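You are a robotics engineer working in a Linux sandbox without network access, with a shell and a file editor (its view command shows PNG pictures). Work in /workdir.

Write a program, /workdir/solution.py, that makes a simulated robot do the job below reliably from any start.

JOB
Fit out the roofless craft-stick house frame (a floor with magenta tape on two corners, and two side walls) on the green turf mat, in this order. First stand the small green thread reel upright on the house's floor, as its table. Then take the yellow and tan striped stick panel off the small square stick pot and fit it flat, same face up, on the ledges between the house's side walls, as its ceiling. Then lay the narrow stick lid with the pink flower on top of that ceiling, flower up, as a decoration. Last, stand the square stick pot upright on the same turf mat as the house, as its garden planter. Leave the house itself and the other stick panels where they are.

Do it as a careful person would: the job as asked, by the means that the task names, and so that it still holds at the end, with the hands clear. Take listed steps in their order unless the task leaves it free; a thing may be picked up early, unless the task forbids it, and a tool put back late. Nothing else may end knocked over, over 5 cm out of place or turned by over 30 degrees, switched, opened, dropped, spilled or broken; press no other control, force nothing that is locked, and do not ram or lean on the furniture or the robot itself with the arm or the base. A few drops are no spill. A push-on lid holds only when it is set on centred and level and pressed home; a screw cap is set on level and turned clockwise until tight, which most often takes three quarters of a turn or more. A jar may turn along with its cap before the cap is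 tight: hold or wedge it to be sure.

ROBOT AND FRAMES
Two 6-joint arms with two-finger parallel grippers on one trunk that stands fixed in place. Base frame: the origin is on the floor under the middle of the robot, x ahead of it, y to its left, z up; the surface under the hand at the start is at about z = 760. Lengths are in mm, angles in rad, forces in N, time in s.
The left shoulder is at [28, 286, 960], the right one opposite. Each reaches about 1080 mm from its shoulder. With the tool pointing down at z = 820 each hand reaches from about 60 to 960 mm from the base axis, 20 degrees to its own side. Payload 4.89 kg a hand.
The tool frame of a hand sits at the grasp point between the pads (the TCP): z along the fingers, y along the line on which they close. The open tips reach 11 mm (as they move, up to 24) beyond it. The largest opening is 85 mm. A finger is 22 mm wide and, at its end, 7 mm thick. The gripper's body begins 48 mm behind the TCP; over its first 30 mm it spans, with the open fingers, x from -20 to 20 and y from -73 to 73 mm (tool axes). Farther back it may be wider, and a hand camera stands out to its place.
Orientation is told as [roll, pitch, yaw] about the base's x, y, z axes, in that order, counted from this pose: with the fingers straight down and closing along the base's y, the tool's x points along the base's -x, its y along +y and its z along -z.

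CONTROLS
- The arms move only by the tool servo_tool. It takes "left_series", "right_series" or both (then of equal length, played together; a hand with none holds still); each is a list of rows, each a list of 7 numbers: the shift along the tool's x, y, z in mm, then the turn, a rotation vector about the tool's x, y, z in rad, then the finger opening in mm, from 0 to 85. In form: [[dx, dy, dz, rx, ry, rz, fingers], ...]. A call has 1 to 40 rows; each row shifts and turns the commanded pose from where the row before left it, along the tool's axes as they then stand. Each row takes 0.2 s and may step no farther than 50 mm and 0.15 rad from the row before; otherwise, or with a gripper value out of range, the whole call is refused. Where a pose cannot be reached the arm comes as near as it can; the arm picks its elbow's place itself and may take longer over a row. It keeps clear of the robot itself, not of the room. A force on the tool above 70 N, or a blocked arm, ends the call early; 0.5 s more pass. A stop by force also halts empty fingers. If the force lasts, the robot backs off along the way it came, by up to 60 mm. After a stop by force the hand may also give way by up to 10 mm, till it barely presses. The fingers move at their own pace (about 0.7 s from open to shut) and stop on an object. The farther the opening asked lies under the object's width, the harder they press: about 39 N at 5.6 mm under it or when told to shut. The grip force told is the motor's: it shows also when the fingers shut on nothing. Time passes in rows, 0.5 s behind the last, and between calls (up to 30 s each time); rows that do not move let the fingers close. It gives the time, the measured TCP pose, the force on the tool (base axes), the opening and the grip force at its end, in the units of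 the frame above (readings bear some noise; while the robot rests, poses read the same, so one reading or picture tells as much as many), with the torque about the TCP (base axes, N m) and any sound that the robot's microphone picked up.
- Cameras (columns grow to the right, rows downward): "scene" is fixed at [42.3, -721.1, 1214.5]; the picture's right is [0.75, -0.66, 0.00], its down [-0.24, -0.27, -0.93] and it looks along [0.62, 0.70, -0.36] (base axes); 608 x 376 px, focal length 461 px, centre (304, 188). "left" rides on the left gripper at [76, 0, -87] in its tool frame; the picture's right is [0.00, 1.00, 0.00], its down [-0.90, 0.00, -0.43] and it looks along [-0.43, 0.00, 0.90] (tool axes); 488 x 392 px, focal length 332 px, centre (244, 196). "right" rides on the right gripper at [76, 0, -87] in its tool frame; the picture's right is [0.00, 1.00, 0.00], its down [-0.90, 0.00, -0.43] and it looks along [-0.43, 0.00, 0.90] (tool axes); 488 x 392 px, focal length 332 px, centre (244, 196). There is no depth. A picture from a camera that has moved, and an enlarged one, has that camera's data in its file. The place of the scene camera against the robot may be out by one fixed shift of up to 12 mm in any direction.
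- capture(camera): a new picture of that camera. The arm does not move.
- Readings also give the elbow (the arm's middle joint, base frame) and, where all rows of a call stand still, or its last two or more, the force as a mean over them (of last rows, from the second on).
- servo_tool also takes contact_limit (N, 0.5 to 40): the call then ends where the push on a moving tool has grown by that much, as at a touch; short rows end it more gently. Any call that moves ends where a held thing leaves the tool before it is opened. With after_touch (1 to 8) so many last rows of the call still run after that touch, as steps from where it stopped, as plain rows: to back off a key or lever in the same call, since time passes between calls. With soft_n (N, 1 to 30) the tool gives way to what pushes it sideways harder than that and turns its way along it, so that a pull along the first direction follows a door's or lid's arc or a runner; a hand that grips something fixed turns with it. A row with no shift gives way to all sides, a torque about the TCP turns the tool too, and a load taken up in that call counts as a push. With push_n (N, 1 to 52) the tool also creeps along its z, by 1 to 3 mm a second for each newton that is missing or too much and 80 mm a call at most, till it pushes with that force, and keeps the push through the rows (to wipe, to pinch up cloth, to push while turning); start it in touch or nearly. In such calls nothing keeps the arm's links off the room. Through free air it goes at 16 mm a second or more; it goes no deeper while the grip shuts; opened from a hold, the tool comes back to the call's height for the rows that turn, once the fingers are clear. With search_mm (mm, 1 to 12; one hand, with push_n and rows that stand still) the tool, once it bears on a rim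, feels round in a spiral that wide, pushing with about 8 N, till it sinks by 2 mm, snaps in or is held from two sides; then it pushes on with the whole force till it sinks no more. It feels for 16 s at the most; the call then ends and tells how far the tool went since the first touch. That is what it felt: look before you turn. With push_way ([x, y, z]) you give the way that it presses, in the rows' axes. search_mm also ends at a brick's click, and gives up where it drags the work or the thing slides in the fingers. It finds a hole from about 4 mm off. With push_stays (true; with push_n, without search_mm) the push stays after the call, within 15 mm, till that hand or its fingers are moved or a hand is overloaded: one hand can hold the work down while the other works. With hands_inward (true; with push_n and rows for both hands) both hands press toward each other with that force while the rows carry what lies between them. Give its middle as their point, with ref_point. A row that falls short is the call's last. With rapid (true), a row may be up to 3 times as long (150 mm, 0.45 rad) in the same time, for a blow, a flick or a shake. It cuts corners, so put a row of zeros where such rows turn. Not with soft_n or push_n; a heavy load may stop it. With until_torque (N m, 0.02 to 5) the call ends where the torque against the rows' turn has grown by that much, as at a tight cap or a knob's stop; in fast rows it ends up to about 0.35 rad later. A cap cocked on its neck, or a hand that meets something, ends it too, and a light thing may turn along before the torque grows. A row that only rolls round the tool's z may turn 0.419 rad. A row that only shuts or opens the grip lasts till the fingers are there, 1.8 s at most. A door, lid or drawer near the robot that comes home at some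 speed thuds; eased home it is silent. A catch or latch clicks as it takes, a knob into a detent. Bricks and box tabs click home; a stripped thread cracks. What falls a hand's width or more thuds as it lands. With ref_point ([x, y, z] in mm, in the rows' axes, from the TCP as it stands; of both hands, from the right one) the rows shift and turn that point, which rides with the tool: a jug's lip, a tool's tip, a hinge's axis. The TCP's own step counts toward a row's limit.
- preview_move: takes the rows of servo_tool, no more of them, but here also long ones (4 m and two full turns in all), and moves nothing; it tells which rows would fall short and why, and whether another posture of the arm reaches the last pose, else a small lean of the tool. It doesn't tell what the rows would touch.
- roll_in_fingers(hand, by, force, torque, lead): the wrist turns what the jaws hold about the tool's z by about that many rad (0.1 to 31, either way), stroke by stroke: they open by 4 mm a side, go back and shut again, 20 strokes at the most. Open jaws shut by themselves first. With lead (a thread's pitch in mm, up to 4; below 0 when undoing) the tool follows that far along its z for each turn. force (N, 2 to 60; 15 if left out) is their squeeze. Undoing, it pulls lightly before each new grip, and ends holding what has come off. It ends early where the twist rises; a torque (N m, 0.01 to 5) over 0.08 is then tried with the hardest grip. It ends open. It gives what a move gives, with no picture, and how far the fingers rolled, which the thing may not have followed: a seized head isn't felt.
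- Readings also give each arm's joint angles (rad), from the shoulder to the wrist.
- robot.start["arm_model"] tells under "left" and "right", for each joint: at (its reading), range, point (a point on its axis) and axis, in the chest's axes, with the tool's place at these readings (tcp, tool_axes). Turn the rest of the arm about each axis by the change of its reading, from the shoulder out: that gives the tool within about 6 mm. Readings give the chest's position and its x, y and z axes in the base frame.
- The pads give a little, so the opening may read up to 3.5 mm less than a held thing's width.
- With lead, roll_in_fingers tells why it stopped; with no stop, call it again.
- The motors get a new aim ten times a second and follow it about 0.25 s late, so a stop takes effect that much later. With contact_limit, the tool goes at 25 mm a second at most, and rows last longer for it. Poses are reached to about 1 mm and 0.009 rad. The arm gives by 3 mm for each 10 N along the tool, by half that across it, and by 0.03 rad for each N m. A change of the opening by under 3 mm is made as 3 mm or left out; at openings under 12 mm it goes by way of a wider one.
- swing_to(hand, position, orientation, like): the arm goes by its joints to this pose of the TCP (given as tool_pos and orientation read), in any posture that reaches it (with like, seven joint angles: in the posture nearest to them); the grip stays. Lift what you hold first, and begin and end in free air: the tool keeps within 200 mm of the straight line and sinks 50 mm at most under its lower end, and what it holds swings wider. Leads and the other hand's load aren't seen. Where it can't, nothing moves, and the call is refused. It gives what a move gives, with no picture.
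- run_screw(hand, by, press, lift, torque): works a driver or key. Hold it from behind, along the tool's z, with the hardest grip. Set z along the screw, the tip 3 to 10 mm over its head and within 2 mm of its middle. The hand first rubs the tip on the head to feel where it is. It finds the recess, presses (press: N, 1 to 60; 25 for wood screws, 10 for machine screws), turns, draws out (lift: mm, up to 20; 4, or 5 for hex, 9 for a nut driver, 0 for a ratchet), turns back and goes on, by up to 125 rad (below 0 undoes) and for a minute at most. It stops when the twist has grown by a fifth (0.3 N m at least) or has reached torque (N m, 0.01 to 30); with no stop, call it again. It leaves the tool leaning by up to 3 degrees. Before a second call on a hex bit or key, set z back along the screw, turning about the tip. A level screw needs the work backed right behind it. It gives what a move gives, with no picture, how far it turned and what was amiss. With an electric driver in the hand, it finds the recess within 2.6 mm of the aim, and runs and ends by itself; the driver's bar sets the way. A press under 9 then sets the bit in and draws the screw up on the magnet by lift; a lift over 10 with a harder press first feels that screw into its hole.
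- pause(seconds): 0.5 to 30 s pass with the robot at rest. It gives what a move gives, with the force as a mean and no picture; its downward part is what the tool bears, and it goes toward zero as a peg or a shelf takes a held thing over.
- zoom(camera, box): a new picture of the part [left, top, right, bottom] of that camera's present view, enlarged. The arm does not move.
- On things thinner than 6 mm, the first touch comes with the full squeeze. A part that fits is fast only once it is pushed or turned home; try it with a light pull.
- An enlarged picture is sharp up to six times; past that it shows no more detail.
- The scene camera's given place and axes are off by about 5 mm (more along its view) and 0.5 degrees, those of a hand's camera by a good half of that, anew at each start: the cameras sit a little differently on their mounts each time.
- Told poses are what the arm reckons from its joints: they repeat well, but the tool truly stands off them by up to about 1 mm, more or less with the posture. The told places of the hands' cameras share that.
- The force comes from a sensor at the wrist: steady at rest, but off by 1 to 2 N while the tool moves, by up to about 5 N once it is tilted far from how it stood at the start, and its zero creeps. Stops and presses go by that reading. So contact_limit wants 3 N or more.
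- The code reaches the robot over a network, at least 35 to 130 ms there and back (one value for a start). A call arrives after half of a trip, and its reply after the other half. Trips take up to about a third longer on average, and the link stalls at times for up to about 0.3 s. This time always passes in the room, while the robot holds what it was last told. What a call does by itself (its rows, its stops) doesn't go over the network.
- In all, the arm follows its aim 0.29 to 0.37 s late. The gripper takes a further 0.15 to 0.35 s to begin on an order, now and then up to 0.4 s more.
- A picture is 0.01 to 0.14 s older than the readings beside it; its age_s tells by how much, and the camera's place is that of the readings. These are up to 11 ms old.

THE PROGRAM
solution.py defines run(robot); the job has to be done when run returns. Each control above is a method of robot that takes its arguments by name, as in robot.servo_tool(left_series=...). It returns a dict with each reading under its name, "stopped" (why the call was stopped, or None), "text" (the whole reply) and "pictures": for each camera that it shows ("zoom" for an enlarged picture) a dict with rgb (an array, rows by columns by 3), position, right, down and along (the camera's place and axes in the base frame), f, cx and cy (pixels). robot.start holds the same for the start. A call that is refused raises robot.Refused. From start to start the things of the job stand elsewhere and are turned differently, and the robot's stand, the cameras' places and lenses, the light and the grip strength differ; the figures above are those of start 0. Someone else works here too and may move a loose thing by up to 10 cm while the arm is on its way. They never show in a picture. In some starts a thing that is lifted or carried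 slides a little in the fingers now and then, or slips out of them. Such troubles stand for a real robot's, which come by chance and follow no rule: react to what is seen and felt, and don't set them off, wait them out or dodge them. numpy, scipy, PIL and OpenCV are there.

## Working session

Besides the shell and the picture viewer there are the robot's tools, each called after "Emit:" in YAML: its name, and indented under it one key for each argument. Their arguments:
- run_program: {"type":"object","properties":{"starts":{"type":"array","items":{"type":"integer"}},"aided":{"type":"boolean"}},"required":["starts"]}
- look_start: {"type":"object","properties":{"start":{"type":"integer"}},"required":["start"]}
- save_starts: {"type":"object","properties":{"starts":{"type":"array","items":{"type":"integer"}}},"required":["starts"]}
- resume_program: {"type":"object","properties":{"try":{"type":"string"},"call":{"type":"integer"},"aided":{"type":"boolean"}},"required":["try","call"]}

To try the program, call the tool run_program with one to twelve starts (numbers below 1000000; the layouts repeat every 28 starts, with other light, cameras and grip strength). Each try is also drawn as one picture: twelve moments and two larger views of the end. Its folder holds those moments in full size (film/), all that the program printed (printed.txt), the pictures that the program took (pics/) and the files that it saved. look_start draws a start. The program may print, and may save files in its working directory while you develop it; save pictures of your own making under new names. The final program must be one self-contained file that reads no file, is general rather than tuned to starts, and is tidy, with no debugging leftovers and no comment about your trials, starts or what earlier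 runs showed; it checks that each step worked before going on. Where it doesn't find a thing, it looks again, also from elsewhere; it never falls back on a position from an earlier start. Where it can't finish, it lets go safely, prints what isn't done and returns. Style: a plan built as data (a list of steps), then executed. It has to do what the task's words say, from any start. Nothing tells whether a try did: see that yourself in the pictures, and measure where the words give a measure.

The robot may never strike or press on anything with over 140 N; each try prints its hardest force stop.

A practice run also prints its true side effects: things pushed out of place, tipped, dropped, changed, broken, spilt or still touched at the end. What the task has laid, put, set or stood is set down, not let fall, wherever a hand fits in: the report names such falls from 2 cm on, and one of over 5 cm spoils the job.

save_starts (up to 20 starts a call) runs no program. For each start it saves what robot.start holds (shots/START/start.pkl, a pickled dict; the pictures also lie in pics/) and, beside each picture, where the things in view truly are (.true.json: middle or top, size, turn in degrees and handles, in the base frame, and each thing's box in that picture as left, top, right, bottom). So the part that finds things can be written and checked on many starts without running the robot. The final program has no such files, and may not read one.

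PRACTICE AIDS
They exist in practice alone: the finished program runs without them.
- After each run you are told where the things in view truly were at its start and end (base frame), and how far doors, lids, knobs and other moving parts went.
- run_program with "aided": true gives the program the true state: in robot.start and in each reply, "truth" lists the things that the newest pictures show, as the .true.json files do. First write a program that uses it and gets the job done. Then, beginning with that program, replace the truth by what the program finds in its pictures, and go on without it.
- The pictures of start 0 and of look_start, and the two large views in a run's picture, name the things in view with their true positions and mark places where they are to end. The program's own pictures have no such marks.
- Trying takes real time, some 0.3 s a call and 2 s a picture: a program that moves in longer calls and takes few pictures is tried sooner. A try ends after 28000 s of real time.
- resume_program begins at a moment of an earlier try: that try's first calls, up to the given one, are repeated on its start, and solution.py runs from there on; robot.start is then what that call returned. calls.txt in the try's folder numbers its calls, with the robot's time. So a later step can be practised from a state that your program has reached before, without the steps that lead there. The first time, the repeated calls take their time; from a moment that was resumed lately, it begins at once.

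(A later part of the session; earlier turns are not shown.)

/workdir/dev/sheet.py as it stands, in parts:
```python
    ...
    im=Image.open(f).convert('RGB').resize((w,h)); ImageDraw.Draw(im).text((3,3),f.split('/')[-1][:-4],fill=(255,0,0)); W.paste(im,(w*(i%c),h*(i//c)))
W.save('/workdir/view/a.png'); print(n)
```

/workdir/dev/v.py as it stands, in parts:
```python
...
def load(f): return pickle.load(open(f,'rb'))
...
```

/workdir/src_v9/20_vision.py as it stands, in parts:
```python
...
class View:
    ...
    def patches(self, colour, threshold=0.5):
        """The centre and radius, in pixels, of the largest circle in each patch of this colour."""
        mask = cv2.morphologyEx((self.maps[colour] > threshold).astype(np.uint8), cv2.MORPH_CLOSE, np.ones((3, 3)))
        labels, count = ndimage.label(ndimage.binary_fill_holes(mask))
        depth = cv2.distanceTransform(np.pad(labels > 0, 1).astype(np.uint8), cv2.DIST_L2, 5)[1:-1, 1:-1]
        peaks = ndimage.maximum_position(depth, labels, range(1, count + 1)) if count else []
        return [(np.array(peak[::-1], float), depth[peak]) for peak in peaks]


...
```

View /workdir/runs/044_start122/film.png

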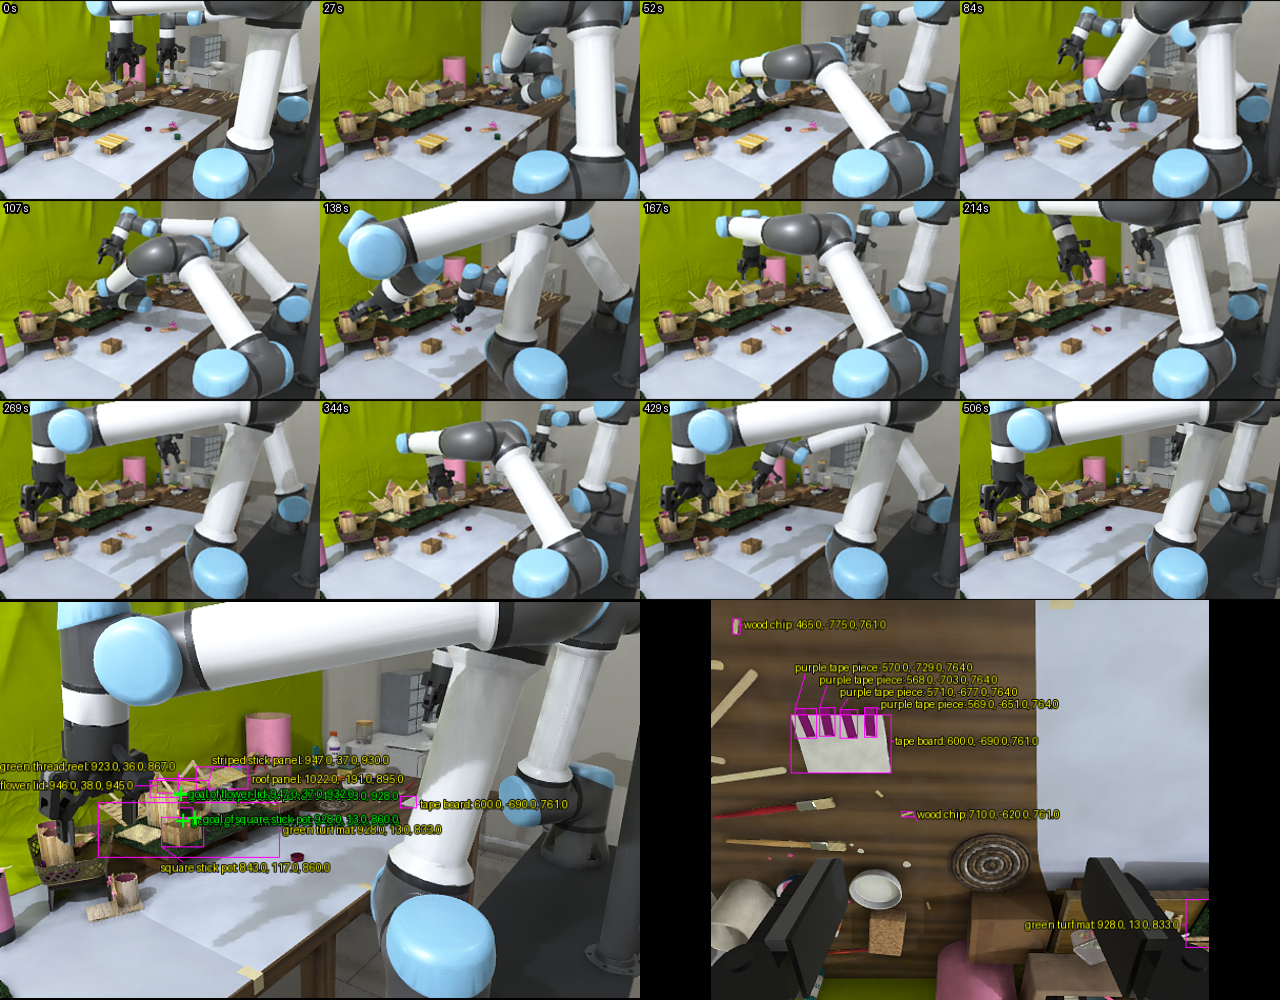

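```bash
cd /workdir && cat runs/044_start112/pics/$(ls runs/044_start112/pics | grep zoom.json | tail -1) | head -c 600; echo; cat > dev/endsheet.py <<'EOF'
import sys,glob,json,cv2,numpy as np
ims=[]
for R in sorted(glob.glob(f'runs/{sys.argv[1]}_start*')):
    Z=[]
    for f in sorted(glob.glob(R+'/pics/*_zoom.json')):
        j=json.load(open(f)); im=cv2.imread(f[:-4]+'png'); h,w=im.shape[:2]
        ray=np.array(j['along'])+np.array(j['right'])*(w/2-j['cx'])/j['f']+np.array(j['down'])*(h/2-j['cy'])/j['f']
        p=np.array(j['position']); Z.append((f,im,p,ray/np.linalg.norm(ray)))
    at=lambda z,H:z[2]+z[3]*(H-z[2][2])/z[3][2]
    house=at(Z[0],887)+[20,0,0]
    near=lambda z,t:np.linalg.norm(at(z,t[2])[:2]-t[:2])
    reel=[z for z in Z[1:] if near(z,np.r_[house[:2]+[-21,0],857])<14 and abs(z[3][2])>0.8 and z[3][2]>-0.93]
    lid=[z for z in Z if near(z,np.r_[house[:2],932])<14]
    for z in (reel[0] if reel else Z[1],lid[-1] if lid else Z[-3],Z[-1]):
        i=cv2.resize(z[1],(250,200),interpolation=cv2.INTER_AREA); cv2.putText(i,R[-3:]+' '+z[0].split('/')[-1][:3],(3,14),0,0.5,(0,0,255),1); ims.append(i)
cols=6; M=np.zeros((200*((len(ims)+5)//6),1500,3),np.uint8)
for k,i in enumerate(ims): M[k//6*200:k//6*200+200,k%6*250:k%6*250+250]=i
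cv2.imwrite('view/a.png',M)
EOF
python dev/endsheet.py 044
```

```text
{"position": [632.7, 61.5, 1074.7], "right": [-0.079, 0.9968, -0.0007], "down": [0.9057, 0.072, 0.4177], "along": [0.4164, 0.0323, -0.9086], "f": 568.2, "cx": 244.9, "cy": 193.4, "age_s": 0.068}
```

View /workdir/view/a.png

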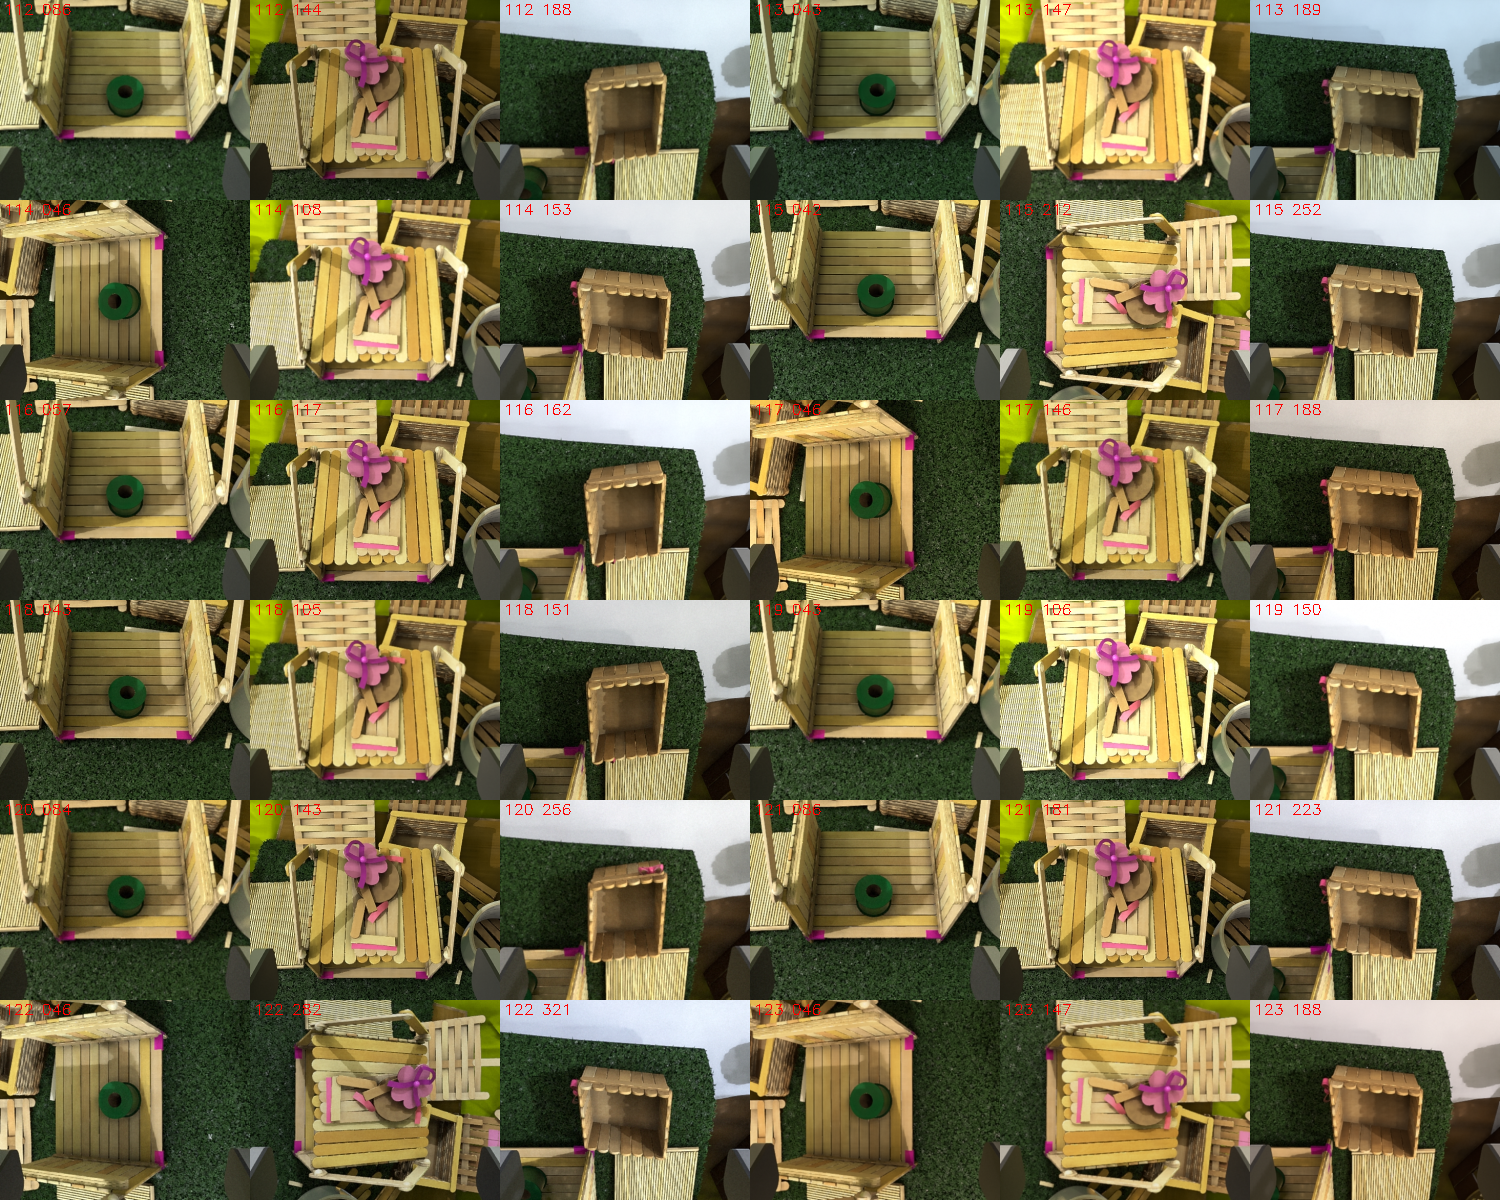

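Emit:
run_program:
  starts: [124,125,126,127,128,129,130,131,132,133,134,135]

```text
start 124: the program ran to its end; ended at 495 s after 271 calls; force stops 0; side effects: box lid was dropped, not set down; flower lid was let fall 6 cm into its place; picture: runs/045_start124/film.png
truly, at the start (base frame, mm): green thread reel middle [662.0, -185.0, 770.0], turned -58.0 degrees; house frame floor top [945.0, -12.0, 857.0], turned -86.0 degrees; striped stick panel middle [652.0, 130.0, 807.0], turned -90.0 degrees; house frame ledges top [945.0, -12.0, 928.0], turned -86.0 degrees; flower lid middle [582.0, -328.0, 773.0], turned 48.0 degrees; top of the striped panel top [652.0, 130.0, 809.0], turned -90.0 degrees; square stick pot middle [651.0, 130.0, 783.0], turned -90.0 degrees; green turf mat middle [928.0, -37.0, 833.0], turned -90.0 degrees; roof panel middle [1022.0, -241.0, 895.0], turned -109.0 degrees; white tape liner middle [835.0, -343.0, 832.0], its own corners [[841.0, -319.0, 831.0], [799.0, -392.0, 829.0], [818.0, -377.0, 831.0], [877.0, -305.0, 837.0]], 100% lying open; bead box lid middle [906.0, -381.0, 857.0], turned to -0.0 degrees (shut 0.0, open 150.0); white tape liner middle [871.0, -309.0, 834.0], its own corners [[841.0, -272.0, 834.0], [891.0, -351.0, 830.0], [901.0, -346.0, 833.0], [864.0, -284.0, 839.0]], 100% lying open; white tape liner middle [888.0, -344.0, 831.0], its own corners [[884.0, -336.0, 831.0], [866.0, -362.0, 831.0], [915.0, -342.0, 832.0], [916.0, -332.0, 830.0]], 100% lying open; clear bead box middle [906.0, -381.0, 842.0], turned -140.0 degrees; white tape liner middle [887.0, -268.0, 838.0], its own corners [[887.0, -234.0, 837.0], [870.0, -296.0, 836.0], [892.0, -279.0, 838.0], [893.0,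 -232.0, 838.0]], 100% lying open; white tape liner middle [902.0, -318.0, 830.0], its own corners [[896.0, -316.0, 830.0], [900.0, -323.0, 830.0], [907.0, -321.0, 830.0], [906.0, -313.0, 830.0]], 100% lying open
truly, at the end (base frame, mm): green thread reel middle [923.0, -13.0, 867.0], turned -83.0 degrees; house frame floor top [945.0, -12.0, 857.0], turned -86.0 degrees; striped stick panel middle [942.0, -13.0, 930.0], turned -86.0 degrees; house frame ledges top [945.0, -12.0, 928.0], turned -86.0 degrees; flower lid middle [763.0, 4.0, 811.0], turned 12.0 degrees; top of the striped panel top [942.0, -13.0, 932.0], turned -86.0 degrees; square stick pot middle [651.0, 130.0, 783.0], turned -90.0 degrees; green turf mat middle [928.0, -37.0, 833.0], turned -90.0 degrees; roof panel middle [1022.0, -241.0, 895.0], turned -109.0 degrees; purple tape piece middle [569.0, -701.0, 764.0], turned -95.0 degrees; purple tape piece middle [571.0, -727.0, 764.0], turned -86.0 degrees; purple tape piece middle [568.0, -753.0, 764.0], turned -92.0 degrees; tape board middle [600.0, -740.0, 761.0], turned -90.0 degrees; purple tape piece middle [570.0, -779.0, 764.0], turned -83.0 degrees; wood chip middle [710.0, -670.0, 761.0], turned -70.0 degrees; round jute trivet middle [812.0, -542.0, 763.0], turned -90.0 degrees
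truly, parts that move: bead box lid turns from 0 (shut) to 150 (open) degrees: -0 at the start, -0 to -0 on the way, -0 at the end
Could not lay the lid on the ceiling: the right hand did not get where it was sent (stopped in row 23 (right hand): the held thing left the tool; the commanded pose is now the measured one)
Could not lay the lid on the ceiling: the right hand did not get where it was sent (stopped in row 7 (right hand): the held thing left the tool; the commanded pose is now the measured one)
Could not lay the lid on the ceiling: the lid is not to be seen
Could not lay the lid on the ceiling: the lid is not to be seen
Could not lay the lid on the ceiling: the lid is not to be seen
Could not lay the lid on the ceiling: the lid is not to be seen
Could not lay the lid on the ceiling: the lid is not to be seen
Could not lay the lid on the ceiling: the lid is not to be seen
Could not lay the lid on the ceiling: the lid is not to be seen
Could not lay the lid on the ceiling: the lid is not to be seen
Could not lay the lid on the ceiling: the lid is not to be seen
Could not lay the lid on the ceiling: the lid is not to be seen
Could not lay the lid on the ceiling: the lid is not to be seen
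Could not lay the lid on the ceiling: the lid is not to be seen
Could not lay the lid on the ceiling: the lid is not to be seen
Not done: lay the lid on the ceiling; stand the pot on the turf mat

start 125: the program ran to its end; ended at 326 s after 196 calls; force stops 0; side effects: none; picture: runs/045_start125/film.png
truly, at the start (base frame, mm): green thread reel middle [451.0, 147.0, 770.0], turned 82.0 degrees; house frame floor top [895.0, 38.0, 857.0], turned -86.0 degrees; striped stick panel middle [602.0, 180.0, 807.0], turned -90.0 degrees; house frame ledges top [895.0, 38.0, 928.0], turned -86.0 degrees; flower lid middle [498.0, -361.0, 773.0], turned 44.0 degrees; top of the striped panel top [602.0, 180.0, 809.0], turned -90.0 degrees; square stick pot middle [601.0, 180.0, 783.0], turned -90.0 degrees; green turf mat middle [878.0, 13.0, 833.0], turned -90.0 degrees; roof panel middle [972.0, -191.0, 895.0], turned -109.0 degrees; white tape liner middle [785.0, -293.0, 832.0], its own corners [[791.0, -269.0, 831.0], [749.0, -342.0, 829.0], [768.0, -327.0, 831.0], [827.0, -255.0, 837.0]], 100% lying open; white tape liner middle [821.0, -259.0, 834.0], its own corners [[791.0, -222.0, 834.0], [841.0, -301.0, 830.0], [851.0, -296.0, 833.0], [815.0, -234.0, 839.0]], 100% lying open; white tape liner middle [837.0, -218.0, 838.0], its own corners [[837.0, -184.0, 837.0], [820.0, -246.0, 836.0], [842.0, -229.0, 838.0], [843.0, -182.0, 838.0]], 100% lying open; maroon bottle cap middle [600.0, -80.0, 766.0], turned -90.0 degrees; craft stick middle [845.0, -241.0, 831.0], turned -40.0 degrees; white tape liner middle [838.0, -294.0, 831.0], its own corners [[834.0, -286.0, 831.0], [816.0, -312.0, 831.0], [865.0, -292.0, 832.0], [866.0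, -282.0, 830.0]], 100% lying open; craft stick middle [855.0, -202.0, 840.0], turned -168.0 degrees
truly, at the end (base frame, mm): green thread reel middle [876.0, 37.0, 867.0], turned 111.0 degrees; house frame floor top [895.0, 38.0, 857.0], turned -86.0 degrees; striped stick panel middle [897.0, 38.0, 930.0], turned -86.0 degrees; house frame ledges top [895.0, 38.0, 928.0], turned -86.0 degrees; flower lid middle [899.0, 35.0, 945.0], turned 11.0 degrees; top of the striped panel top [897.0, 38.0, 932.0], turned -86.0 degrees; square stick pot middle [793.0, 126.0, 860.0], turned -92.0 degrees; green turf mat middle [878.0, 13.0, 833.0], turned -90.0 degrees; roof panel middle [972.0, -191.0, 895.0], turned -109.0 degrees; purple tape piece middle [519.0, -651.0, 764.0], turned -95.0 degrees; purple tape piece middle [521.0, -677.0, 764.0], turned -86.0 degrees; tape board middle [550.0, -690.0, 761.0], turned -90.0 degrees; purple tape piece middle [518.0, -703.0, 764.0], turned -92.0 degrees; wood chip middle [660.0, -620.0, 761.0], turned -70.0 degrees; purple tape piece middle [520.0, -729.0, 764.0], turned -83.0 degrees; round jute trivet middle [762.0, -492.0, 763.0], turned -90.0 degrees
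truly, parts that move: bead box lid turns from 0 (shut) to 150 (open) degrees: -0 at the start, -0 to -0 on the way, -0 at the end
Could not lay the lid on the ceiling: the right hand did not get where it was sent (stopped in row 10 (right hand): the held thing left the tool; the commanded pose is now the measured one)
Could not stand the pot on the turf mat: the left hand did not get where it was sent (stopped in row 4 (left hand): the held thing left the tool; the commanded pose is now the measured one)
All four things are in their places.

start 126: the program ran to its end; ended at 209 s after 123 calls; force stops 0; side effects: none; picture: runs/045_start126/film.png
truly, at the start (base frame, mm): green thread reel middle [485.0, 240.0, 770.0], turned -4.0 degrees; house frame floor top [895.0, 38.0, 857.0], turned -86.0 degrees; striped stick panel middle [602.0, 180.0, 807.0], turned -90.0 degrees; house frame ledges top [895.0, 38.0, 928.0], turned -86.0 degrees; flower lid middle [418.0, -330.0, 773.0], turned -162.0 degrees; top of the striped panel top [602.0, 180.0, 809.0], turned -90.0 degrees; square stick pot middle [601.0, 180.0, 783.0], turned -90.0 degrees; green turf mat middle [878.0, 13.0, 833.0], turned -90.0 degrees; roof panel middle [972.0, -191.0, 895.0], turned -109.0 degrees; maroon bottle cap middle [600.0, -80.0, 766.0], turned -90.0 degrees; white tape liner middle [785.0, -293.0, 832.0], its own corners [[791.0, -269.0, 831.0], [749.0, -342.0, 829.0], [768.0, -327.0, 831.0], [827.0, -255.0, 837.0]], 100% lying open; white tape liner middle [837.0, -218.0, 838.0], its own corners [[837.0, -184.0, 837.0], [820.0, -246.0, 836.0], [842.0, -229.0, 838.0], [843.0, -182.0, 838.0]], 100% lying open; craft stick middle [860.0, -114.0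, 841.0], turned -132.0 degrees; white tape liner middle [821.0, -259.0, 834.0], its own corners [[791.0, -222.0, 834.0], [841.0, -301.0, 830.0], [851.0, -296.0, 833.0], [815.0, -234.0, 839.0]], 100% lying open; craft stick middle [852.0, -191.0, 838.0], turned -81.0 degrees; wide tape roll middle [885.0, -103.0, 865.0], turned -90.0 degrees
truly, at the end (base frame, mm): green thread reel middle [873.0, 37.0, 867.0], turned 11.0 degrees; house frame floor top [895.0, 38.0, 857.0], turned -86.0 degrees; striped stick panel middle [894.0, 37.0, 930.0], turned -85.0 degrees; house frame ledges top [895.0, 38.0, 928.0], turned -86.0 degrees; flower lid middle [895.0, 35.0, 945.0], turned 10.0 degrees; top of the striped panel top [894.0, 37.0, 932.0], turned -85.0 degrees; square stick pot middle [790.0, 126.0, 860.0], turned -92.0 degrees; green turf mat middle [878.0, 13.0, 833.0], turned -90.0 degrees; roof panel middle [972.0, -191.0, 895.0], turned -109.0 degrees; purple tape piece middle [519.0, -651.0, 764.0], turned -95.0 degrees; purple tape piece middle [521.0, -677.0, 764.0], turned -86.0 degrees; tape board middle [550.0, -690.0, 761.0], turned -90.0 degrees; purple tape piece middle [518.0, -703.0, 764.0], turned -92.0 degrees; wood chip middle [625.0, -655.0, 761.0], turned -140.0 degrees; wood chip middle [660.0, -620.0, 761.0], turned -70.0 degrees; purple tape piece middle [520.0, -729.0, 764.0], turned -83.0 degrees
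truly, parts that move: bead box lid turns from 0 (shut) to 150 (open) degrees: -0 at the start, -0 to -0 on the way, -0 at the end
All four things are in their places.

start 127: the program ran to its end; ended at 213 s after 130 calls; force stops 0; side effects: none; picture: runs/045_start127/film.png
truly, at the start (base frame, mm): green thread reel middle [483.0, 57.0, 770.0], turned -179.0 degrees; house frame floor top [845.0, 38.0, 857.0], turned -86.0 degrees; striped stick panel middle [552.0, 180.0, 807.0], turned -90.0 degrees; house frame ledges top [845.0, 38.0, 928.0], turned -86.0 degrees; flower lid middle [448.0, -264.0, 773.0], turned -72.0 degrees; top of the striped panel top [552.0, 180.0, 809.0], turned -90.0 degrees; square stick pot middle [551.0, 180.0, 783.0], turned -90.0 degrees; green turf mat middle [828.0, 13.0, 833.0], turned -90.0 degrees; roof panel middle [922.0, -191.0, 895.0], turned -109.0 degrees; braided stick pot middle [804.0, 393.0, 887.0], turned -90.0 degrees; olive lattice basket middle [840.0, 345.0, 857.0], turned -122.0 degrees; pen stand with a star middle [709.0, 342.0, 802.0], turned -114.0 degrees; pink-lined stick pot middle [865.0, 373.0, 883.0], turned -90.0 degrees; skewer panel middle [847.0, 157.0, 840.0], turned -83.0 degrees; maroon bottle cap middle [550.0, -80.0, 766.0], turned -90.0 degrees; stick stand with bows middle [885.0, 312.0, 896.0], turned -90.0 degrees
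truly, at the end (base frame, mm): green thread reel middle [823.0, 37.0, 867.0], turned -155.0 degrees; house frame floor top [845.0, 38.0, 857.0], turned -86.0 degrees; striped stick panel middle [845.0, 38.0, 930.0], turned -85.0 degrees; house frame ledges top [845.0, 38.0, 928.0], turned -86.0 degrees; flower lid middle [844.0, 35.0, 945.0], turned 11.0 degrees; top of the striped panel top [845.0, 38.0, 932.0], turned -85.0 degrees; square stick pot middle [745.0, 131.0, 860.0], turned 5.0 degrees; green turf mat middle [828.0, 13.0, 833.0], turned -90.0 degrees; roof panel middle [922.0, -191.0, 895.0], turned -109.0 degrees; purple tape piece middle [469.0, -651.0, 764.0], turned -95.0 degrees; purple tape piece middle [471.0, -677.0, 764.0], turned -86.0 degrees; wood chip middle [610.0, -620.0, 761.0], turned -70.0 degrees; wood chip middle [575.0, -655.0, 761.0], turned -140.0 degrees; tape board middle [500.0, -690.0, 761.0], turned -90.0 degrees; purple tape piece middle [468.0, -703.0, 764.0], turned -92.0 degrees; purple tape piece middle [470.0, -729.0, 764.0], turned -83.0 degrees
truly, parts that move: bead box lid turns from 0 (shut) to 150 (open) degrees: -0 at the start, -0 to -0 on the way, -0 at the end
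All four things are in their places.

start 128: the program ran to its end; ended at 208 s after 123 calls; force stops 0; side effects: none; picture: runs/045_start128/film.png
truly, at the start (base frame, mm): green thread reel middle [494.0, 170.0, 770.0], turned -147.0 degrees; house frame floor top [895.0, 38.0, 857.0], turned -86.0 degrees; striped stick panel middle [602.0, 180.0, 807.0], turned -90.0 degrees; house frame ledges top [895.0, 38.0, 928.0], turned -86.0 degrees; flower lid middle [603.0, -365.0, 773.0], turned 87.0 degrees; top of the striped panel top [602.0, 180.0, 809.0], turned -90.0 degrees; square stick pot middle [601.0, 180.0, 783.0], turned -90.0 degrees; green turf mat middle [878.0, 13.0, 833.0], turned -90.0 degrees; roof panel middle [972.0, -191.0, 895.0], turned -109.0 degrees; maroon bottle cap middle [600.0, -80.0, 766.0], turned -90.0 degrees; wood chip middle [760.0, -20.0, 838.0], turned -115.0 degrees; white tape liner middle [785.0, -293.0, 832.0], its own corners [[791.0, -269.0, 831.0], [749.0, -342.0, 829.0], [768.0, -327.0, 831.0], [827.0, -255.0, 837.0]], 100% lying open; white tape liner middle [837.0, -218.0, 838.0], its own corners [[837.0, -184.0, 837.0], [820.0, -246.0, 836.0], [842.0, -229.0, 838.0], [843.0, -182.0, 838.0]], 100% lying open; white tape liner middle [821.0, -259.0, 834.0], its own corners [[791.0, -222.0, 834.0], [841.0, -301.0, 830.0], [851.0, -296.0, 833.0], [815.0, -234.0, 839.0]], 100% lying open; craft stick middle [852.0, -191.0, 838.0], turned -81.0 degrees; craft stick middle [855.0, -202.0, 840.0], turned -168.0 degrees
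truly, at the end (base frame, mm): green thread reel middle [873.0, 37.0, 867.0], turned -123.0 degrees; house frame floor top [895.0, 38.0, 857.0], turned -86.0 degrees; striped stick panel middle [895.0, 38.0, 930.0], turned -85.0 degrees; house frame ledges top [895.0, 38.0, 928.0], turned -86.0 degrees; flower lid middle [894.0, 36.0, 945.0], turned 11.0 degrees; top of the striped panel top [895.0, 38.0, 932.0], turned -85.0 degrees; square stick pot middle [792.0, 126.0, 860.0], turned -92.0 degrees; green turf mat middle [878.0, 13.0, 833.0], turned -90.0 degrees; roof panel middle [972.0, -191.0, 895.0], turned -109.0 degrees; purple tape piece middle [519.0, -651.0, 764.0], turned -95.0 degrees; purple tape piece middle [521.0, -677.0, 764.0], turned -86.0 degrees; tape board middle [550.0, -690.0, 761.0], turned -90.0 degrees; purple tape piece middle [518.0, -703.0, 764.0], turned -92.0 degrees; wood chip middle [660.0, -620.0, 761.0], turned -70.0 degrees; purple tape piece middle [520.0, -729.0, 764.0], turned -83.0 degrees; round jute trivet middle [762.0, -492.0, 763.0], turned -90.0 degrees
truly, parts that move: bead box lid turns from 0 (shut) to 150 (open) degrees: -0 at the start, -0 to -0 on the way, -0 at the end
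All four things are in their places.

start 129: the program ran to its end; ended at 328 s after 196 calls; force stops 0; side effects: none; picture: runs/045_start129/film.png
truly, at the start (base frame, mm): green thread reel middle [554.0, -36.0, 770.0], turned 3.0 degrees; house frame floor top [945.0, 88.0, 857.0], turned -86.0 degrees; striped stick panel middle [652.0, 230.0, 807.0], turned -90.0 degrees; house frame ledges top [945.0, 88.0, 928.0], turned -86.0 degrees; flower lid middle [614.0, -320.0, 773.0], turned -43.0 degrees; top of the striped panel top [652.0, 230.0, 809.0], turned -90.0 degrees; square stick pot middle [651.0, 230.0, 783.0], turned -90.0 degrees; green turf mat middle [928.0, 63.0, 833.0], turned -90.0 degrees; roof panel middle [1022.0, -141.0, 895.0], turned -109.0 degrees; maroon bottle cap middle [650.0, -30.0, 766.0], turned -90.0 degrees; white tape liner middle [835.0, -243.0, 832.0], its own corners [[841.0, -219.0, 831.0], [799.0, -292.0, 829.0], [818.0, -277.0, 831.0], [877.0, -205.0, 837.0]], 100% lying open; white tape liner middle [871.0, -209.0, 834.0], its own corners [[841.0, -172.0, 834.0], [891.0, -251.0, 830.0], [901.0, -246.0, 833.0], [865.0, -184.0, 839.0]], 100% lying open; white tape liner middle [887.0, -168.0, 838.0], its own corners [[887.0, -134.0, 837.0], [870.0, -196.0, 836.0], [892.0, -179.0, 838.0], [893.0, -132.0, 838.0]], 100% lying open; craft stick middle [895.0, -191.0, 831.0], turned -40.0 degrees; craft stick middle [902.0, -141.0, 838.0], turned -81.0 degrees; craft stick middle [905.0, -152.0, 840.0], turned -168.0 degrees
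truly, at the end (base frame, mm): green thread reel middle [923.0, 86.0, 867.0], turned 106.0 degrees; house frame floor top [945.0, 88.0, 857.0], turned -86.0 degrees; striped stick panel middle [948.0, 87.0, 930.0], turned -86.0 degrees; house frame ledges top [945.0, 88.0, 928.0], turned -86.0 degrees; flower lid middle [948.0, 86.0, 945.0], turned 10.0 degrees; top of the striped panel top [948.0, 87.0, 932.0], turned -86.0 degrees; square stick pot middle [843.0, 178.0, 860.0], turned -92.0 degrees; green turf mat middle [928.0, 63.0, 833.0], turned -90.0 degrees; roof panel middle [1022.0, -141.0, 895.0], turned -109.0 degrees; purple tape piece middle [569.0, -601.0, 764.0], turned -95.0 degrees; purple tape piece middle [571.0, -627.0, 764.0], turned -86.0 degrees; purple tape piece middle [568.0, -653.0, 764.0], turned -92.0 degrees; tape board middle [600.0, -640.0, 761.0], turned -90.0 degrees; purple tape piece middle [570.0, -679.0, 764.0], turned -83.0 degrees; wood chip middle [465.0, -725.0, 761.0], turned -30.0 degrees; wood chip middle [710.0, -570.0, 761.0], turned -70.0 degrees
truly, parts that move: bead box lid turns from 0 (shut) to 150 (open) degrees: -0 at the start, -0 to -0 on the way, -0 at the end
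Could not stand the reel on the house's floor: the left hand did not get where it was sent (stopped in row 4 (left hand): the held thing left the tool; the commanded pose is now the measured one)
Could not lay the lid on the ceiling: the right hand did not get where it was sent (stopped in row 14 (right hand): the held thing left the tool; the commanded pose is now the measured one)
All four things are in their places.

start 130: the program ran to its end; ended at 245 s after 135 calls; force stops 0; side effects: none; picture: runs/045_start130/film.png
truly, at the start (base frame, mm): green thread reel middle [519.0, -135.0, 770.0], turned 72.0 degrees; house frame floor top [895.0, -12.0, 857.0], turned -86.0 degrees; striped stick panel middle [602.0, 130.0, 807.0], turned -90.0 degrees; house frame ledges top [895.0, -12.0, 928.0], turned -86.0 degrees; flower lid middle [564.0, -257.0, 773.0], turned -93.0 degrees; top of the striped panel top [602.0, 130.0, 809.0], turned -90.0 degrees; square stick pot middle [601.0, 130.0, 783.0], turned -90.0 degrees; green turf mat middle [878.0, -37.0, 833.0], turned -90.0 degrees; roof panel middle [972.0, -241.0, 895.0], turned -109.0 degrees; maroon bottle cap middle [600.0, -130.0, 766.0], turned -90.0 degrees; wood chip middle [760.0, -70.0, 838.0], turned -115.0 degrees; white tape liner middle [785.0, -343.0, 832.0], its own corners [[791.0, -319.0, 831.0], [749.0, -392.0, 829.0], [768.0, -377.0, 831.0], [827.0, -305.0, 837.0]], 100% lying open; white tape liner middle [837.0, -268.0, 838.0], its own corners [[837.0, -234.0, 837.0], [820.0, -296.0, 836.0], [842.0, -279.0, 838.0], [843.0, -232.0, 838.0]], 100% lying open; white tape liner middle [821.0, -309.0, 834.0], its own corners [[791.0, -272.0, 834.0],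 [841.0, -351.0, 830.0], [851.0, -346.0, 833.0], [814.0, -284.0, 839.0]], 100% lying open; craft stick middle [852.0, -241.0, 838.0], turned -81.0 degrees; craft stick middle [860.0, -164.0, 841.0], turned -132.0 degrees
truly, at the end (base frame, mm): green thread reel middle [874.0, -14.0, 867.0], turned 117.0 degrees; house frame floor top [895.0, -12.0, 857.0], turned -86.0 degrees; striped stick panel middle [895.0, -13.0, 930.0], turned -86.0 degrees; house frame ledges top [895.0, -12.0, 928.0], turned -86.0 degrees; flower lid middle [895.0, -14.0, 945.0], turned 11.0 degrees; top of the striped panel top [895.0, -13.0, 932.0], turned -86.0 degrees; square stick pot middle [789.0, 77.0, 860.0], turned -93.0 degrees; green turf mat middle [878.0, -37.0, 833.0], turned -90.0 degrees; roof panel middle [972.0, -241.0, 895.0], turned -109.0 degrees; purple tape piece middle [519.0, -701.0, 764.0], turned -95.0 degrees; purple tape piece middle [521.0, -727.0, 764.0], turned -86.0 degrees; tape board middle [550.0, -740.0, 761.0], turned -90.0 degrees; wood chip middle [660.0, -670.0, 761.0], turned -70.0 degrees; wood chip middle [625.0, -705.0, 761.0], turned -140.0 degrees; purple tape piece middle [518.0, -753.0, 764.0], turned -92.0 degrees; purple tape piece middle [520.0, -779.0, 764.0], turned -83.0 degrees
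truly, parts that move: bead box lid turns from 0 (shut) to 150 (open) degrees: -0 at the start, -0 to -0 on the way, -0 at the end
All four things are in their places.

start 131: the program ran to its end; ended at 206 s after 124 calls; force stops 0; side effects: none; picture: runs/045_start131/film.png
truly, at the start (base frame, mm): green thread reel middle [530.0, 233.0, 770.0], turned 8.0 degrees; house frame floor top [895.0, 38.0, 857.0], turned -86.0 degrees; striped stick panel middle [602.0, 180.0, 807.0], turned -90.0 degrees; house frame ledges top [895.0, 38.0, 928.0], turned -86.0 degrees; flower lid middle [536.0, -271.0, 773.0], turned -41.0 degrees; top of the striped panel top [602.0, 180.0, 809.0], turned -90.0 degrees; square stick pot middle [601.0, 180.0, 783.0], turned -90.0 degrees; green turf mat middle [878.0, 13.0, 833.0], turned -90.0 degrees; roof panel middle [972.0, -191.0, 895.0], turned -109.0 degrees; wood chip middle [760.0, -20.0, 838.0], turned -115.0 degrees; maroon bottle cap middle [600.0, -80.0, 766.0], turned -90.0 degrees; white tape liner middle [837.0, -218.0, 838.0], its own corners [[837.0, -184.0, 837.0], [820.0, -246.0, 836.0], [842.0, -229.0, 838.0], [843.0, -182.0, 838.0]], 100% lying open; white tape liner middle [785.0, -293.0, 832.0], its own corners [[791.0, -269.0, 831.0], [749.0, -342.0, 829.0], [768.0, -327.0, 831.0], [827.0, -255.0, 837.0]], 100% lying open; craft stick middle [852.0, -191.0, 838.0], turned -81.0 degrees; white tape liner middle [821.0, -259.0, 834.0], its own corners [[791.0, -222.0, 834.0], [841.0, -301.0, 830.0], [851.0, -296.0, 833.0], [815.0, -234.0, 839.0]], 100% lying open; craft stick middle [860.0, -114.0, 841.0], turned -132.0 degrees
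truly, at the end (base frame, mm): green thread reel middle [873.0, 37.0, 867.0], turned 22.0 degrees; house frame floor top [895.0, 38.0, 857.0], turned -86.0 degrees; striped stick panel middle [897.0, 38.0, 930.0], turned -86.0 degrees; house frame ledges top [895.0, 38.0, 928.0], turned -86.0 degrees; flower lid middle [898.0, 36.0, 945.0], turned 12.0 degrees; top of the striped panel top [897.0, 38.0, 932.0], turned -86.0 degrees; square stick pot middle [793.0, 127.0, 860.0], turned -92.0 degrees; green turf mat middle [878.0, 13.0, 833.0], turned -90.0 degrees; roof panel middle [972.0, -191.0, 895.0], turned -109.0 degrees; purple tape piece middle [519.0, -651.0, 764.0], turned -95.0 degrees; purple tape piece middle [521.0, -677.0, 764.0], turned -86.0 degrees; tape board middle [550.0, -690.0, 761.0], turned -90.0 degrees; purple tape piece middle [518.0, -703.0, 764.0], turned -92.0 degrees; wood chip middle [625.0, -655.0, 761.0], turned -140.0 degrees; wood chip middle [660.0, -620.0, 761.0], turned -70.0 degrees; purple tape piece middle [520.0, -729.0, 764.0], turned -83.0 degrees
truly, parts that move: bead box lid turns from 0 (shut) to 150 (open) degrees: -0 at the start, -0 to -0 on the way, -0 at the end
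All four things are in their places.

start 132: the program ran to its end; ended at 397 s after 218 calls; force stops 0; side effects: none; picture: runs/045_start132/film.png
truly, at the start (base frame, mm): green thread reel middle [499.0, -70.0, 770.0], turned 71.0 degrees; striped stick panel middle [602.0, 180.0, 807.0], turned -90.0 degrees; house frame ledges top [895.0, 38.0, 928.0], turned -86.0 degrees; flower lid middle [595.0, -340.0, 773.0], turned 124.0 degrees; top of the striped panel top [602.0, 180.0, 809.0], turned -90.0 degrees; square stick pot middle [601.0, 180.0, 783.0], turned -90.0 degrees; green turf mat middle [878.0, 13.0, 833.0], turned -90.0 degrees; roof panel middle [972.0, -191.0, 895.0], turned -109.0 degrees; braided stick pot middle [854.0, 393.0, 887.0], turned -90.0 degrees; pen stand with a star middle [759.0, 342.0, 802.0], turned -114.0 degrees; maroon bottle cap middle [600.0, -80.0, 766.0], turned -90.0 degrees; olive lattice basket middle [890.0, 345.0, 857.0], turned -122.0 degrees; pink-lined stick pot middle [915.0, 373.0, 883.0], turned -90.0 degrees; white tape liner middle [785.0, -293.0, 832.0], its own corners [[791.0, -269.0, 831.0], [749.0, -342.0, 829.0], [768.0, -327.0, 831.0], [827.0, -255.0, 837.0]], 100% lying open; small brown stand middle [894.0, 337.0, 797.0], turned -122.0 degrees; stick stand with bows middle [935.0, 312.0, 896.0], turned -90.0 degrees
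truly, at the end (base frame, mm): green thread reel middle [872.0, 37.0, 867.0], turned 103.0 degrees; striped stick panel middle [897.0, 38.0, 930.0], turned -85.0 degrees; house frame ledges top [895.0, 38.0, 928.0], turned -86.0 degrees; flower lid middle [897.0, 38.0, 945.0], turned 11.0 degrees; top of the striped panel top [897.0, 38.0, 932.0], turned -85.0 degrees; square stick pot middle [790.0, 127.0, 860.0], turned -92.0 degrees; green turf mat middle [878.0, 13.0, 833.0], turned -90.0 degrees; roof panel middle [972.0, -191.0, 895.0], turned -109.0 degrees; purple tape piece middle [519.0, -651.0, 764.0], turned -95.0 degrees; purple tape piece middle [521.0, -677.0, 764.0], turned -86.0 degrees; tape board middle [550.0, -690.0, 761.0], turned -90.0 degrees; purple tape piece middle [518.0, -703.0, 764.0], turned -92.0 degrees; wood chip middle [625.0, -655.0, 761.0], turned -140.0 degrees; wood chip middle [660.0, -620.0, 761.0], turned -70.0 degrees; purple tape piece middle [520.0, -729.0, 764.0], turned -83.0 degrees; round jute trivet middle [762.0, -492.0, 763.0], turned -90.0 degrees
truly, parts that move: bead box lid turns from 0 (shut) to 150 (open) degrees: -0 at the start, -0 to -0 on the way, -0 at the end
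Could not stand the reel on the house's floor: the reel is no longer where it was seen
Could not lay the lid on the ceiling: the right hand did not get where it was sent (stopped in row 12 (right hand): the held thing left the tool; the commanded pose is now the measured one)
Could not lay the lid on the ceiling: the right hand did not get where it was sent (stopped in row 24 (right hand): the held thing left the tool; the commanded pose is now the measured one)
All four things are in their places.

start 133: the program ran to its end; ended at 270 s after 158 calls; force stops 0; side effects: none; picture: runs/045_start133/film.png
truly, at the start (base frame, mm): green thread reel middle [527.0, 178.0, 770.0], turned 97.0 degrees; house frame floor top [895.0, 38.0, 857.0], turned -86.0 degrees; striped stick panel middle [602.0, 180.0, 807.0], turned -90.0 degrees; house frame ledges top [895.0, 38.0, 928.0], turned -86.0 degrees; flower lid middle [469.0, -35.0, 773.0], turned -48.0 degrees; top of the striped panel top [602.0, 180.0, 809.0], turned -90.0 degrees; square stick pot middle [601.0, 180.0, 783.0], turned -90.0 degrees; green turf mat middle [878.0, 13.0, 833.0], turned -90.0 degrees; roof panel middle [972.0, -191.0, 895.0], turned -109.0 degrees; braided stick pot middle [854.0, 393.0, 887.0], turned -90.0 degrees; pen stand with a star middle [759.0, 342.0, 802.0], turned -114.0 degrees; pink-lined stick pot middle [915.0, 373.0, 883.0], turned -90.0 degrees; olive lattice basket middle [890.0, 345.0, 857.0], turned -122.0 degrees; pink tin middle [842.0, 540.0, 830.0], turned -90.0 degrees; maroon bottle cap middle [600.0, -80.0, 766.0], turned -90.0 degrees; small brown stand middle [894.0, 337.0, 797.0], turned -122.0 degrees
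truly, at the end (base frame, mm): green thread reel middle [873.0, 35.0, 867.0], turned 140.0 degrees; house frame floor top [895.0, 38.0, 857.0], turned -86.0 degrees; striped stick panel middle [895.0, 37.0, 930.0], turned -85.0 degrees; house frame ledges top [895.0, 38.0, 928.0], turned -86.0 degrees; flower lid middle [895.0, 34.0, 945.0], turned 10.0 degrees; top of the striped panel top [895.0, 37.0, 932.0], turned -85.0 degrees; square stick pot middle [789.0, 118.0, 860.0], turned -92.0 degrees; green turf mat middle [878.0, 13.0, 833.0], turned -90.0 degrees; roof panel middle [972.0, -191.0, 895.0], turned -109.0 degrees; purple tape piece middle [519.0, -651.0, 764.0], turned -95.0 degrees; purple tape piece middle [521.0, -677.0, 764.0], turned -86.0 degrees; tape board middle [550.0, -690.0, 761.0], turned -90.0 degrees; purple tape piece middle [518.0, -703.0, 764.0], turned -92.0 degrees; wood chip middle [625.0, -655.0, 761.0], turned -140.0 degrees; wood chip middle [660.0, -620.0, 761.0], turned -70.0 degrees; purple tape piece middle [520.0, -729.0, 764.0], turned -83.0 degrees
truly, parts that move: bead box lid turns from 0 (shut) to 150 (open) degrees: -0 at the start, -0 to -0 on the way, -0 at the end
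Could not stand the reel on the house's floor: the reel is no longer where it was seen
All four things are in their places.

start 134: the program ran to its end; ended at 275 s after 159 calls; force stops 0; side effects: none; picture: runs/045_start134/film.png
truly, at the start (base frame, mm): green thread reel middle [491.0, 132.0, 770.0], turned -33.0 degrees; house frame floor top [895.0, 38.0, 857.0], turned -86.0 degrees; striped stick panel middle [602.0, 180.0, 807.0], turned -90.0 degrees; house frame ledges top [895.0, 38.0, 928.0], turned -86.0 degrees; flower lid middle [498.0, -125.0, 773.0], turned 97.0 degrees; top of the striped panel top [602.0, 180.0, 809.0], turned -90.0 degrees; square stick pot middle [601.0, 180.0, 783.0], turned -90.0 degrees; green turf mat middle [878.0, 13.0, 833.0], turned -90.0 degrees; roof panel middle [972.0, -191.0, 895.0], turned -109.0 degrees; braided stick pot middle [854.0, 393.0, 887.0], turned -90.0 degrees; pen stand with a star middle [759.0, 342.0, 802.0], turned -114.0 degrees; maroon bottle cap middle [600.0, -80.0, 766.0], turned -90.0 degrees; olive lattice basket middle [890.0, 345.0, 857.0], turned -122.0 degrees; pink-lined stick pot middle [915.0, 373.0, 883.0], turned -90.0 degrees; skewer panel middle [897.0, 157.0, 840.0], turned -83.0 degrees
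truly, at the end (base frame, mm): green thread reel middle [873.0, 39.0, 867.0], turned -7.0 degrees; house frame floor top [895.0, 38.0, 857.0], turned -86.0 degrees; striped stick panel middle [895.0, 38.0, 930.0], turned -85.0 degrees; house frame ledges top [895.0, 38.0, 928.0], turned -86.0 degrees; flower lid middle [897.0, 35.0, 945.0], turned 10.0 degrees; top of the striped panel top [895.0, 38.0, 932.0], turned -85.0 degrees; square stick pot middle [789.0, 128.0, 860.0], turned -92.0 degrees; green turf mat middle [878.0, 13.0, 833.0], turned -90.0 degrees; roof panel middle [972.0, -191.0, 895.0], turned -109.0 degrees; purple tape piece middle [519.0, -651.0, 764.0], turned -95.0 degrees; purple tape piece middle [521.0, -677.0, 764.0], turned -86.0 degrees; tape board middle [550.0, -690.0, 761.0], turned -90.0 degrees; purple tape piece middle [518.0, -703.0, 764.0], turned -92.0 degrees; wood chip middle [660.0, -620.0, 761.0], turned -70.0 degrees; purple tape piece middle [520.0, -729.0, 764.0], turned -83.0 degrees; round jute trivet middle [762.0, -492.0, 763.0], turned -90.0 degrees
truly, parts that move: bead box lid turns from 0 (shut) to 150 (open) degrees: -0 at the start, -0 to -0 on the way, -0 at the end
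Could not lay the lid on the ceiling: the right hand did not get where it was sent (stopped in row 2 (right hand): the held thing left the tool; the commanded pose is now the measured one)
All four things are in their places.

start 135: the program ran to its end; ended at 218 s after 126 calls; force stops 0; side effects: none; picture: runs/045_start135/film.png
truly, at the start (base frame, mm): green thread reel middle [634.0, -46.0, 770.0], turned -105.0 degrees; house frame floor top [945.0, -12.0, 857.0], turned -86.0 degrees; striped stick panel middle [652.0, 130.0, 807.0], turned -90.0 degrees; house frame ledges top [945.0, -12.0, 928.0], turned -86.0 degrees; flower lid middle [511.0, -134.0, 773.0], turned 135.0 degrees; top of the striped panel top [652.0, 130.0, 809.0], turned -90.0 degrees; square stick pot middle [651.0, 130.0, 783.0], turned -90.0 degrees; green turf mat middle [928.0, -37.0, 833.0], turned -90.0 degrees; roof panel middle [1022.0, -241.0, 895.0], turned -109.0 degrees; braided stick pot middle [904.0, 343.0, 887.0], turned -90.0 degrees; pen stand with a star middle [809.0, 292.0, 802.0], turned -114.0 degrees; maroon bottle cap middle [650.0, -130.0, 766.0], turned -90.0 degrees; white tape liner middle [835.0, -343.0, 832.0], its own corners [[841.0, -319.0, 831.0], [799.0, -392.0, 829.0], [818.0, -377.0, 831.0], [877.0, -305.0, 837.0]], 100% lying open; white tape liner middle [871.0, -309.0, 834.0], its own corners [[841.0, -272.0, 834.0], [891.0, -351.0, 830.0], [901.0, -346.0, 833.0], [864.0, -284.0, 839.0]], 100% lying open; white tape liner middle [887.0, -268.0, 838.0], its own corners [[887.0, -234.0, 837.0], [870.0, -296.0, 836.0], [892.0, -279.0, 838.0], [893.0, -232.0, 838.0]], 100% lying open; olive lattice basket middle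 [940.0, 295.0, 857.0], turned -122.0 degrees
truly, at the end (base frame, mm): green thread reel middle [925.0, -14.0, 867.0], turned -101.0 degrees; house frame floor top [945.0, -12.0, 857.0], turned -86.0 degrees; square stick pot middle [844.0, 80.0, 860.0], turned 5.0 degrees; green turf mat middle [928.0, -37.0, 833.0], turned -90.0 degrees; roof panel middle [1022.0, -241.0, 895.0], turned -109.0 degrees; purple tape piece middle [569.0, -701.0, 764.0], turned -95.0 degrees; purple tape piece middle [571.0, -727.0, 764.0], turned -86.0 degrees; purple tape piece middle [568.0, -753.0, 764.0], turned -92.0 degrees; tape board middle [600.0, -740.0, 761.0], turned -90.0 degrees; purple tape piece middle [570.0, -779.0, 764.0], turned -83.0 degrees; wood chip middle [710.0, -670.0, 761.0], turned -70.0 degrees; round jute trivet middle [812.0, -542.0, 763.0], turned -90.0 degrees
truly, parts that move: bead box lid turns from 0 (shut) to 150 (open) degrees: -0 at the start, -0 to -0 on the way, -0 at the end
All four things are in their places.
```

```bash
cd /workdir && md5sum solution.py && python dev/endsheet.py 045 && cp view/a.png view/end045.png && cat dev/sheet.py | head -20; grep -n "left the tool" runs/045_start124/calls.txt | cut -c1-200; ls runs/045_start124/pics | grep png | tr '\n' ' ' | cut -c1-1500
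```

```text
d1ce8dcdf85a1633d74e6b54ba53b813  solution.py
import sys,glob
from PIL import Image,ImageDraw
run,lo,hi=sys.argv[1],int(sys.argv[2]),int(sys.argv[3]); skip=len(sys.argv)>4
fs=[f for f in sorted(glob.glob(f'/workdir/runs/{run}/pics/*.png')) if lo<=int(f.split('/')[-1][:3])<=hi and (not skip or any(k in f.split('/')[-1] for k in sys.argv[4].split(',')))]
n=len(fs); c=5; w,h=260,209
W=Image.new('RGB',(w*c,h*((n+c-1)//c)))
for i,f in enumerate(fs):
    im=Image.open(f).convert('RGB').resize((w,h)); ImageDraw.Draw(im).text((3,3),f.split('/')[-1][:-4],fill=(255,0,0)); W.paste(im,(w*(i%c),h*(i//c)))
W.save('/workdir/view/a.png'); print(n)
000_left.png 000_right.png 000_scene.png 002_right.png 004_right.png 007_left.png 009_left.png 013_left.png 018_zoom.png 025_right.png 027_right.png 030_right.png 045_zoom.png 051_zoom.png 055_left.png 057_left.png 059_left.png 066_zoom.png 069_zoom.png 073_zoom.png 081_zoom.png 085_right.png 087_right.png 089_right.png 103_right.png 105_right.png 109_left.png 111_left.png 115_left.png 120_zoom.png 124_right.png 126_right.png 129_right.png 144_right.png 146_right.png 148_left.png 151_left.png 154_left.png 158_right.png 160_right.png 162_left.png 164_left.png 168_left.png 171_right.png 174_right.png 176_left.png 178_left.png 181_left.png 185_right.png 187_right.png 189_left.png 191_left.png 195_left.png 198_right.png 200_right.png 202_left.png 205_left.png 208_left.png 211_right.png 214_right.png 216_left.png 218_left.png 221_left.png 225_right.png 227_right.png 229_left.png 231_left.png 234_left.png 238_right.png 240_right.png 242_left.png 244_left.png 247_left.png 251_right.png 253_right.png 255_left.png 257_left.png 260_left.png 264_right.png 266_right.png 268_left.png 270_left.png 273_left.png 277_right.png 279_right.png 281_left.png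 283_left.png 286_left.png 290_right.png 292_right.png 294_left.png 296_left.png 299_left.png 302_right.png 304_right.png 307_left.png 309_left.png 312_left.png 
```

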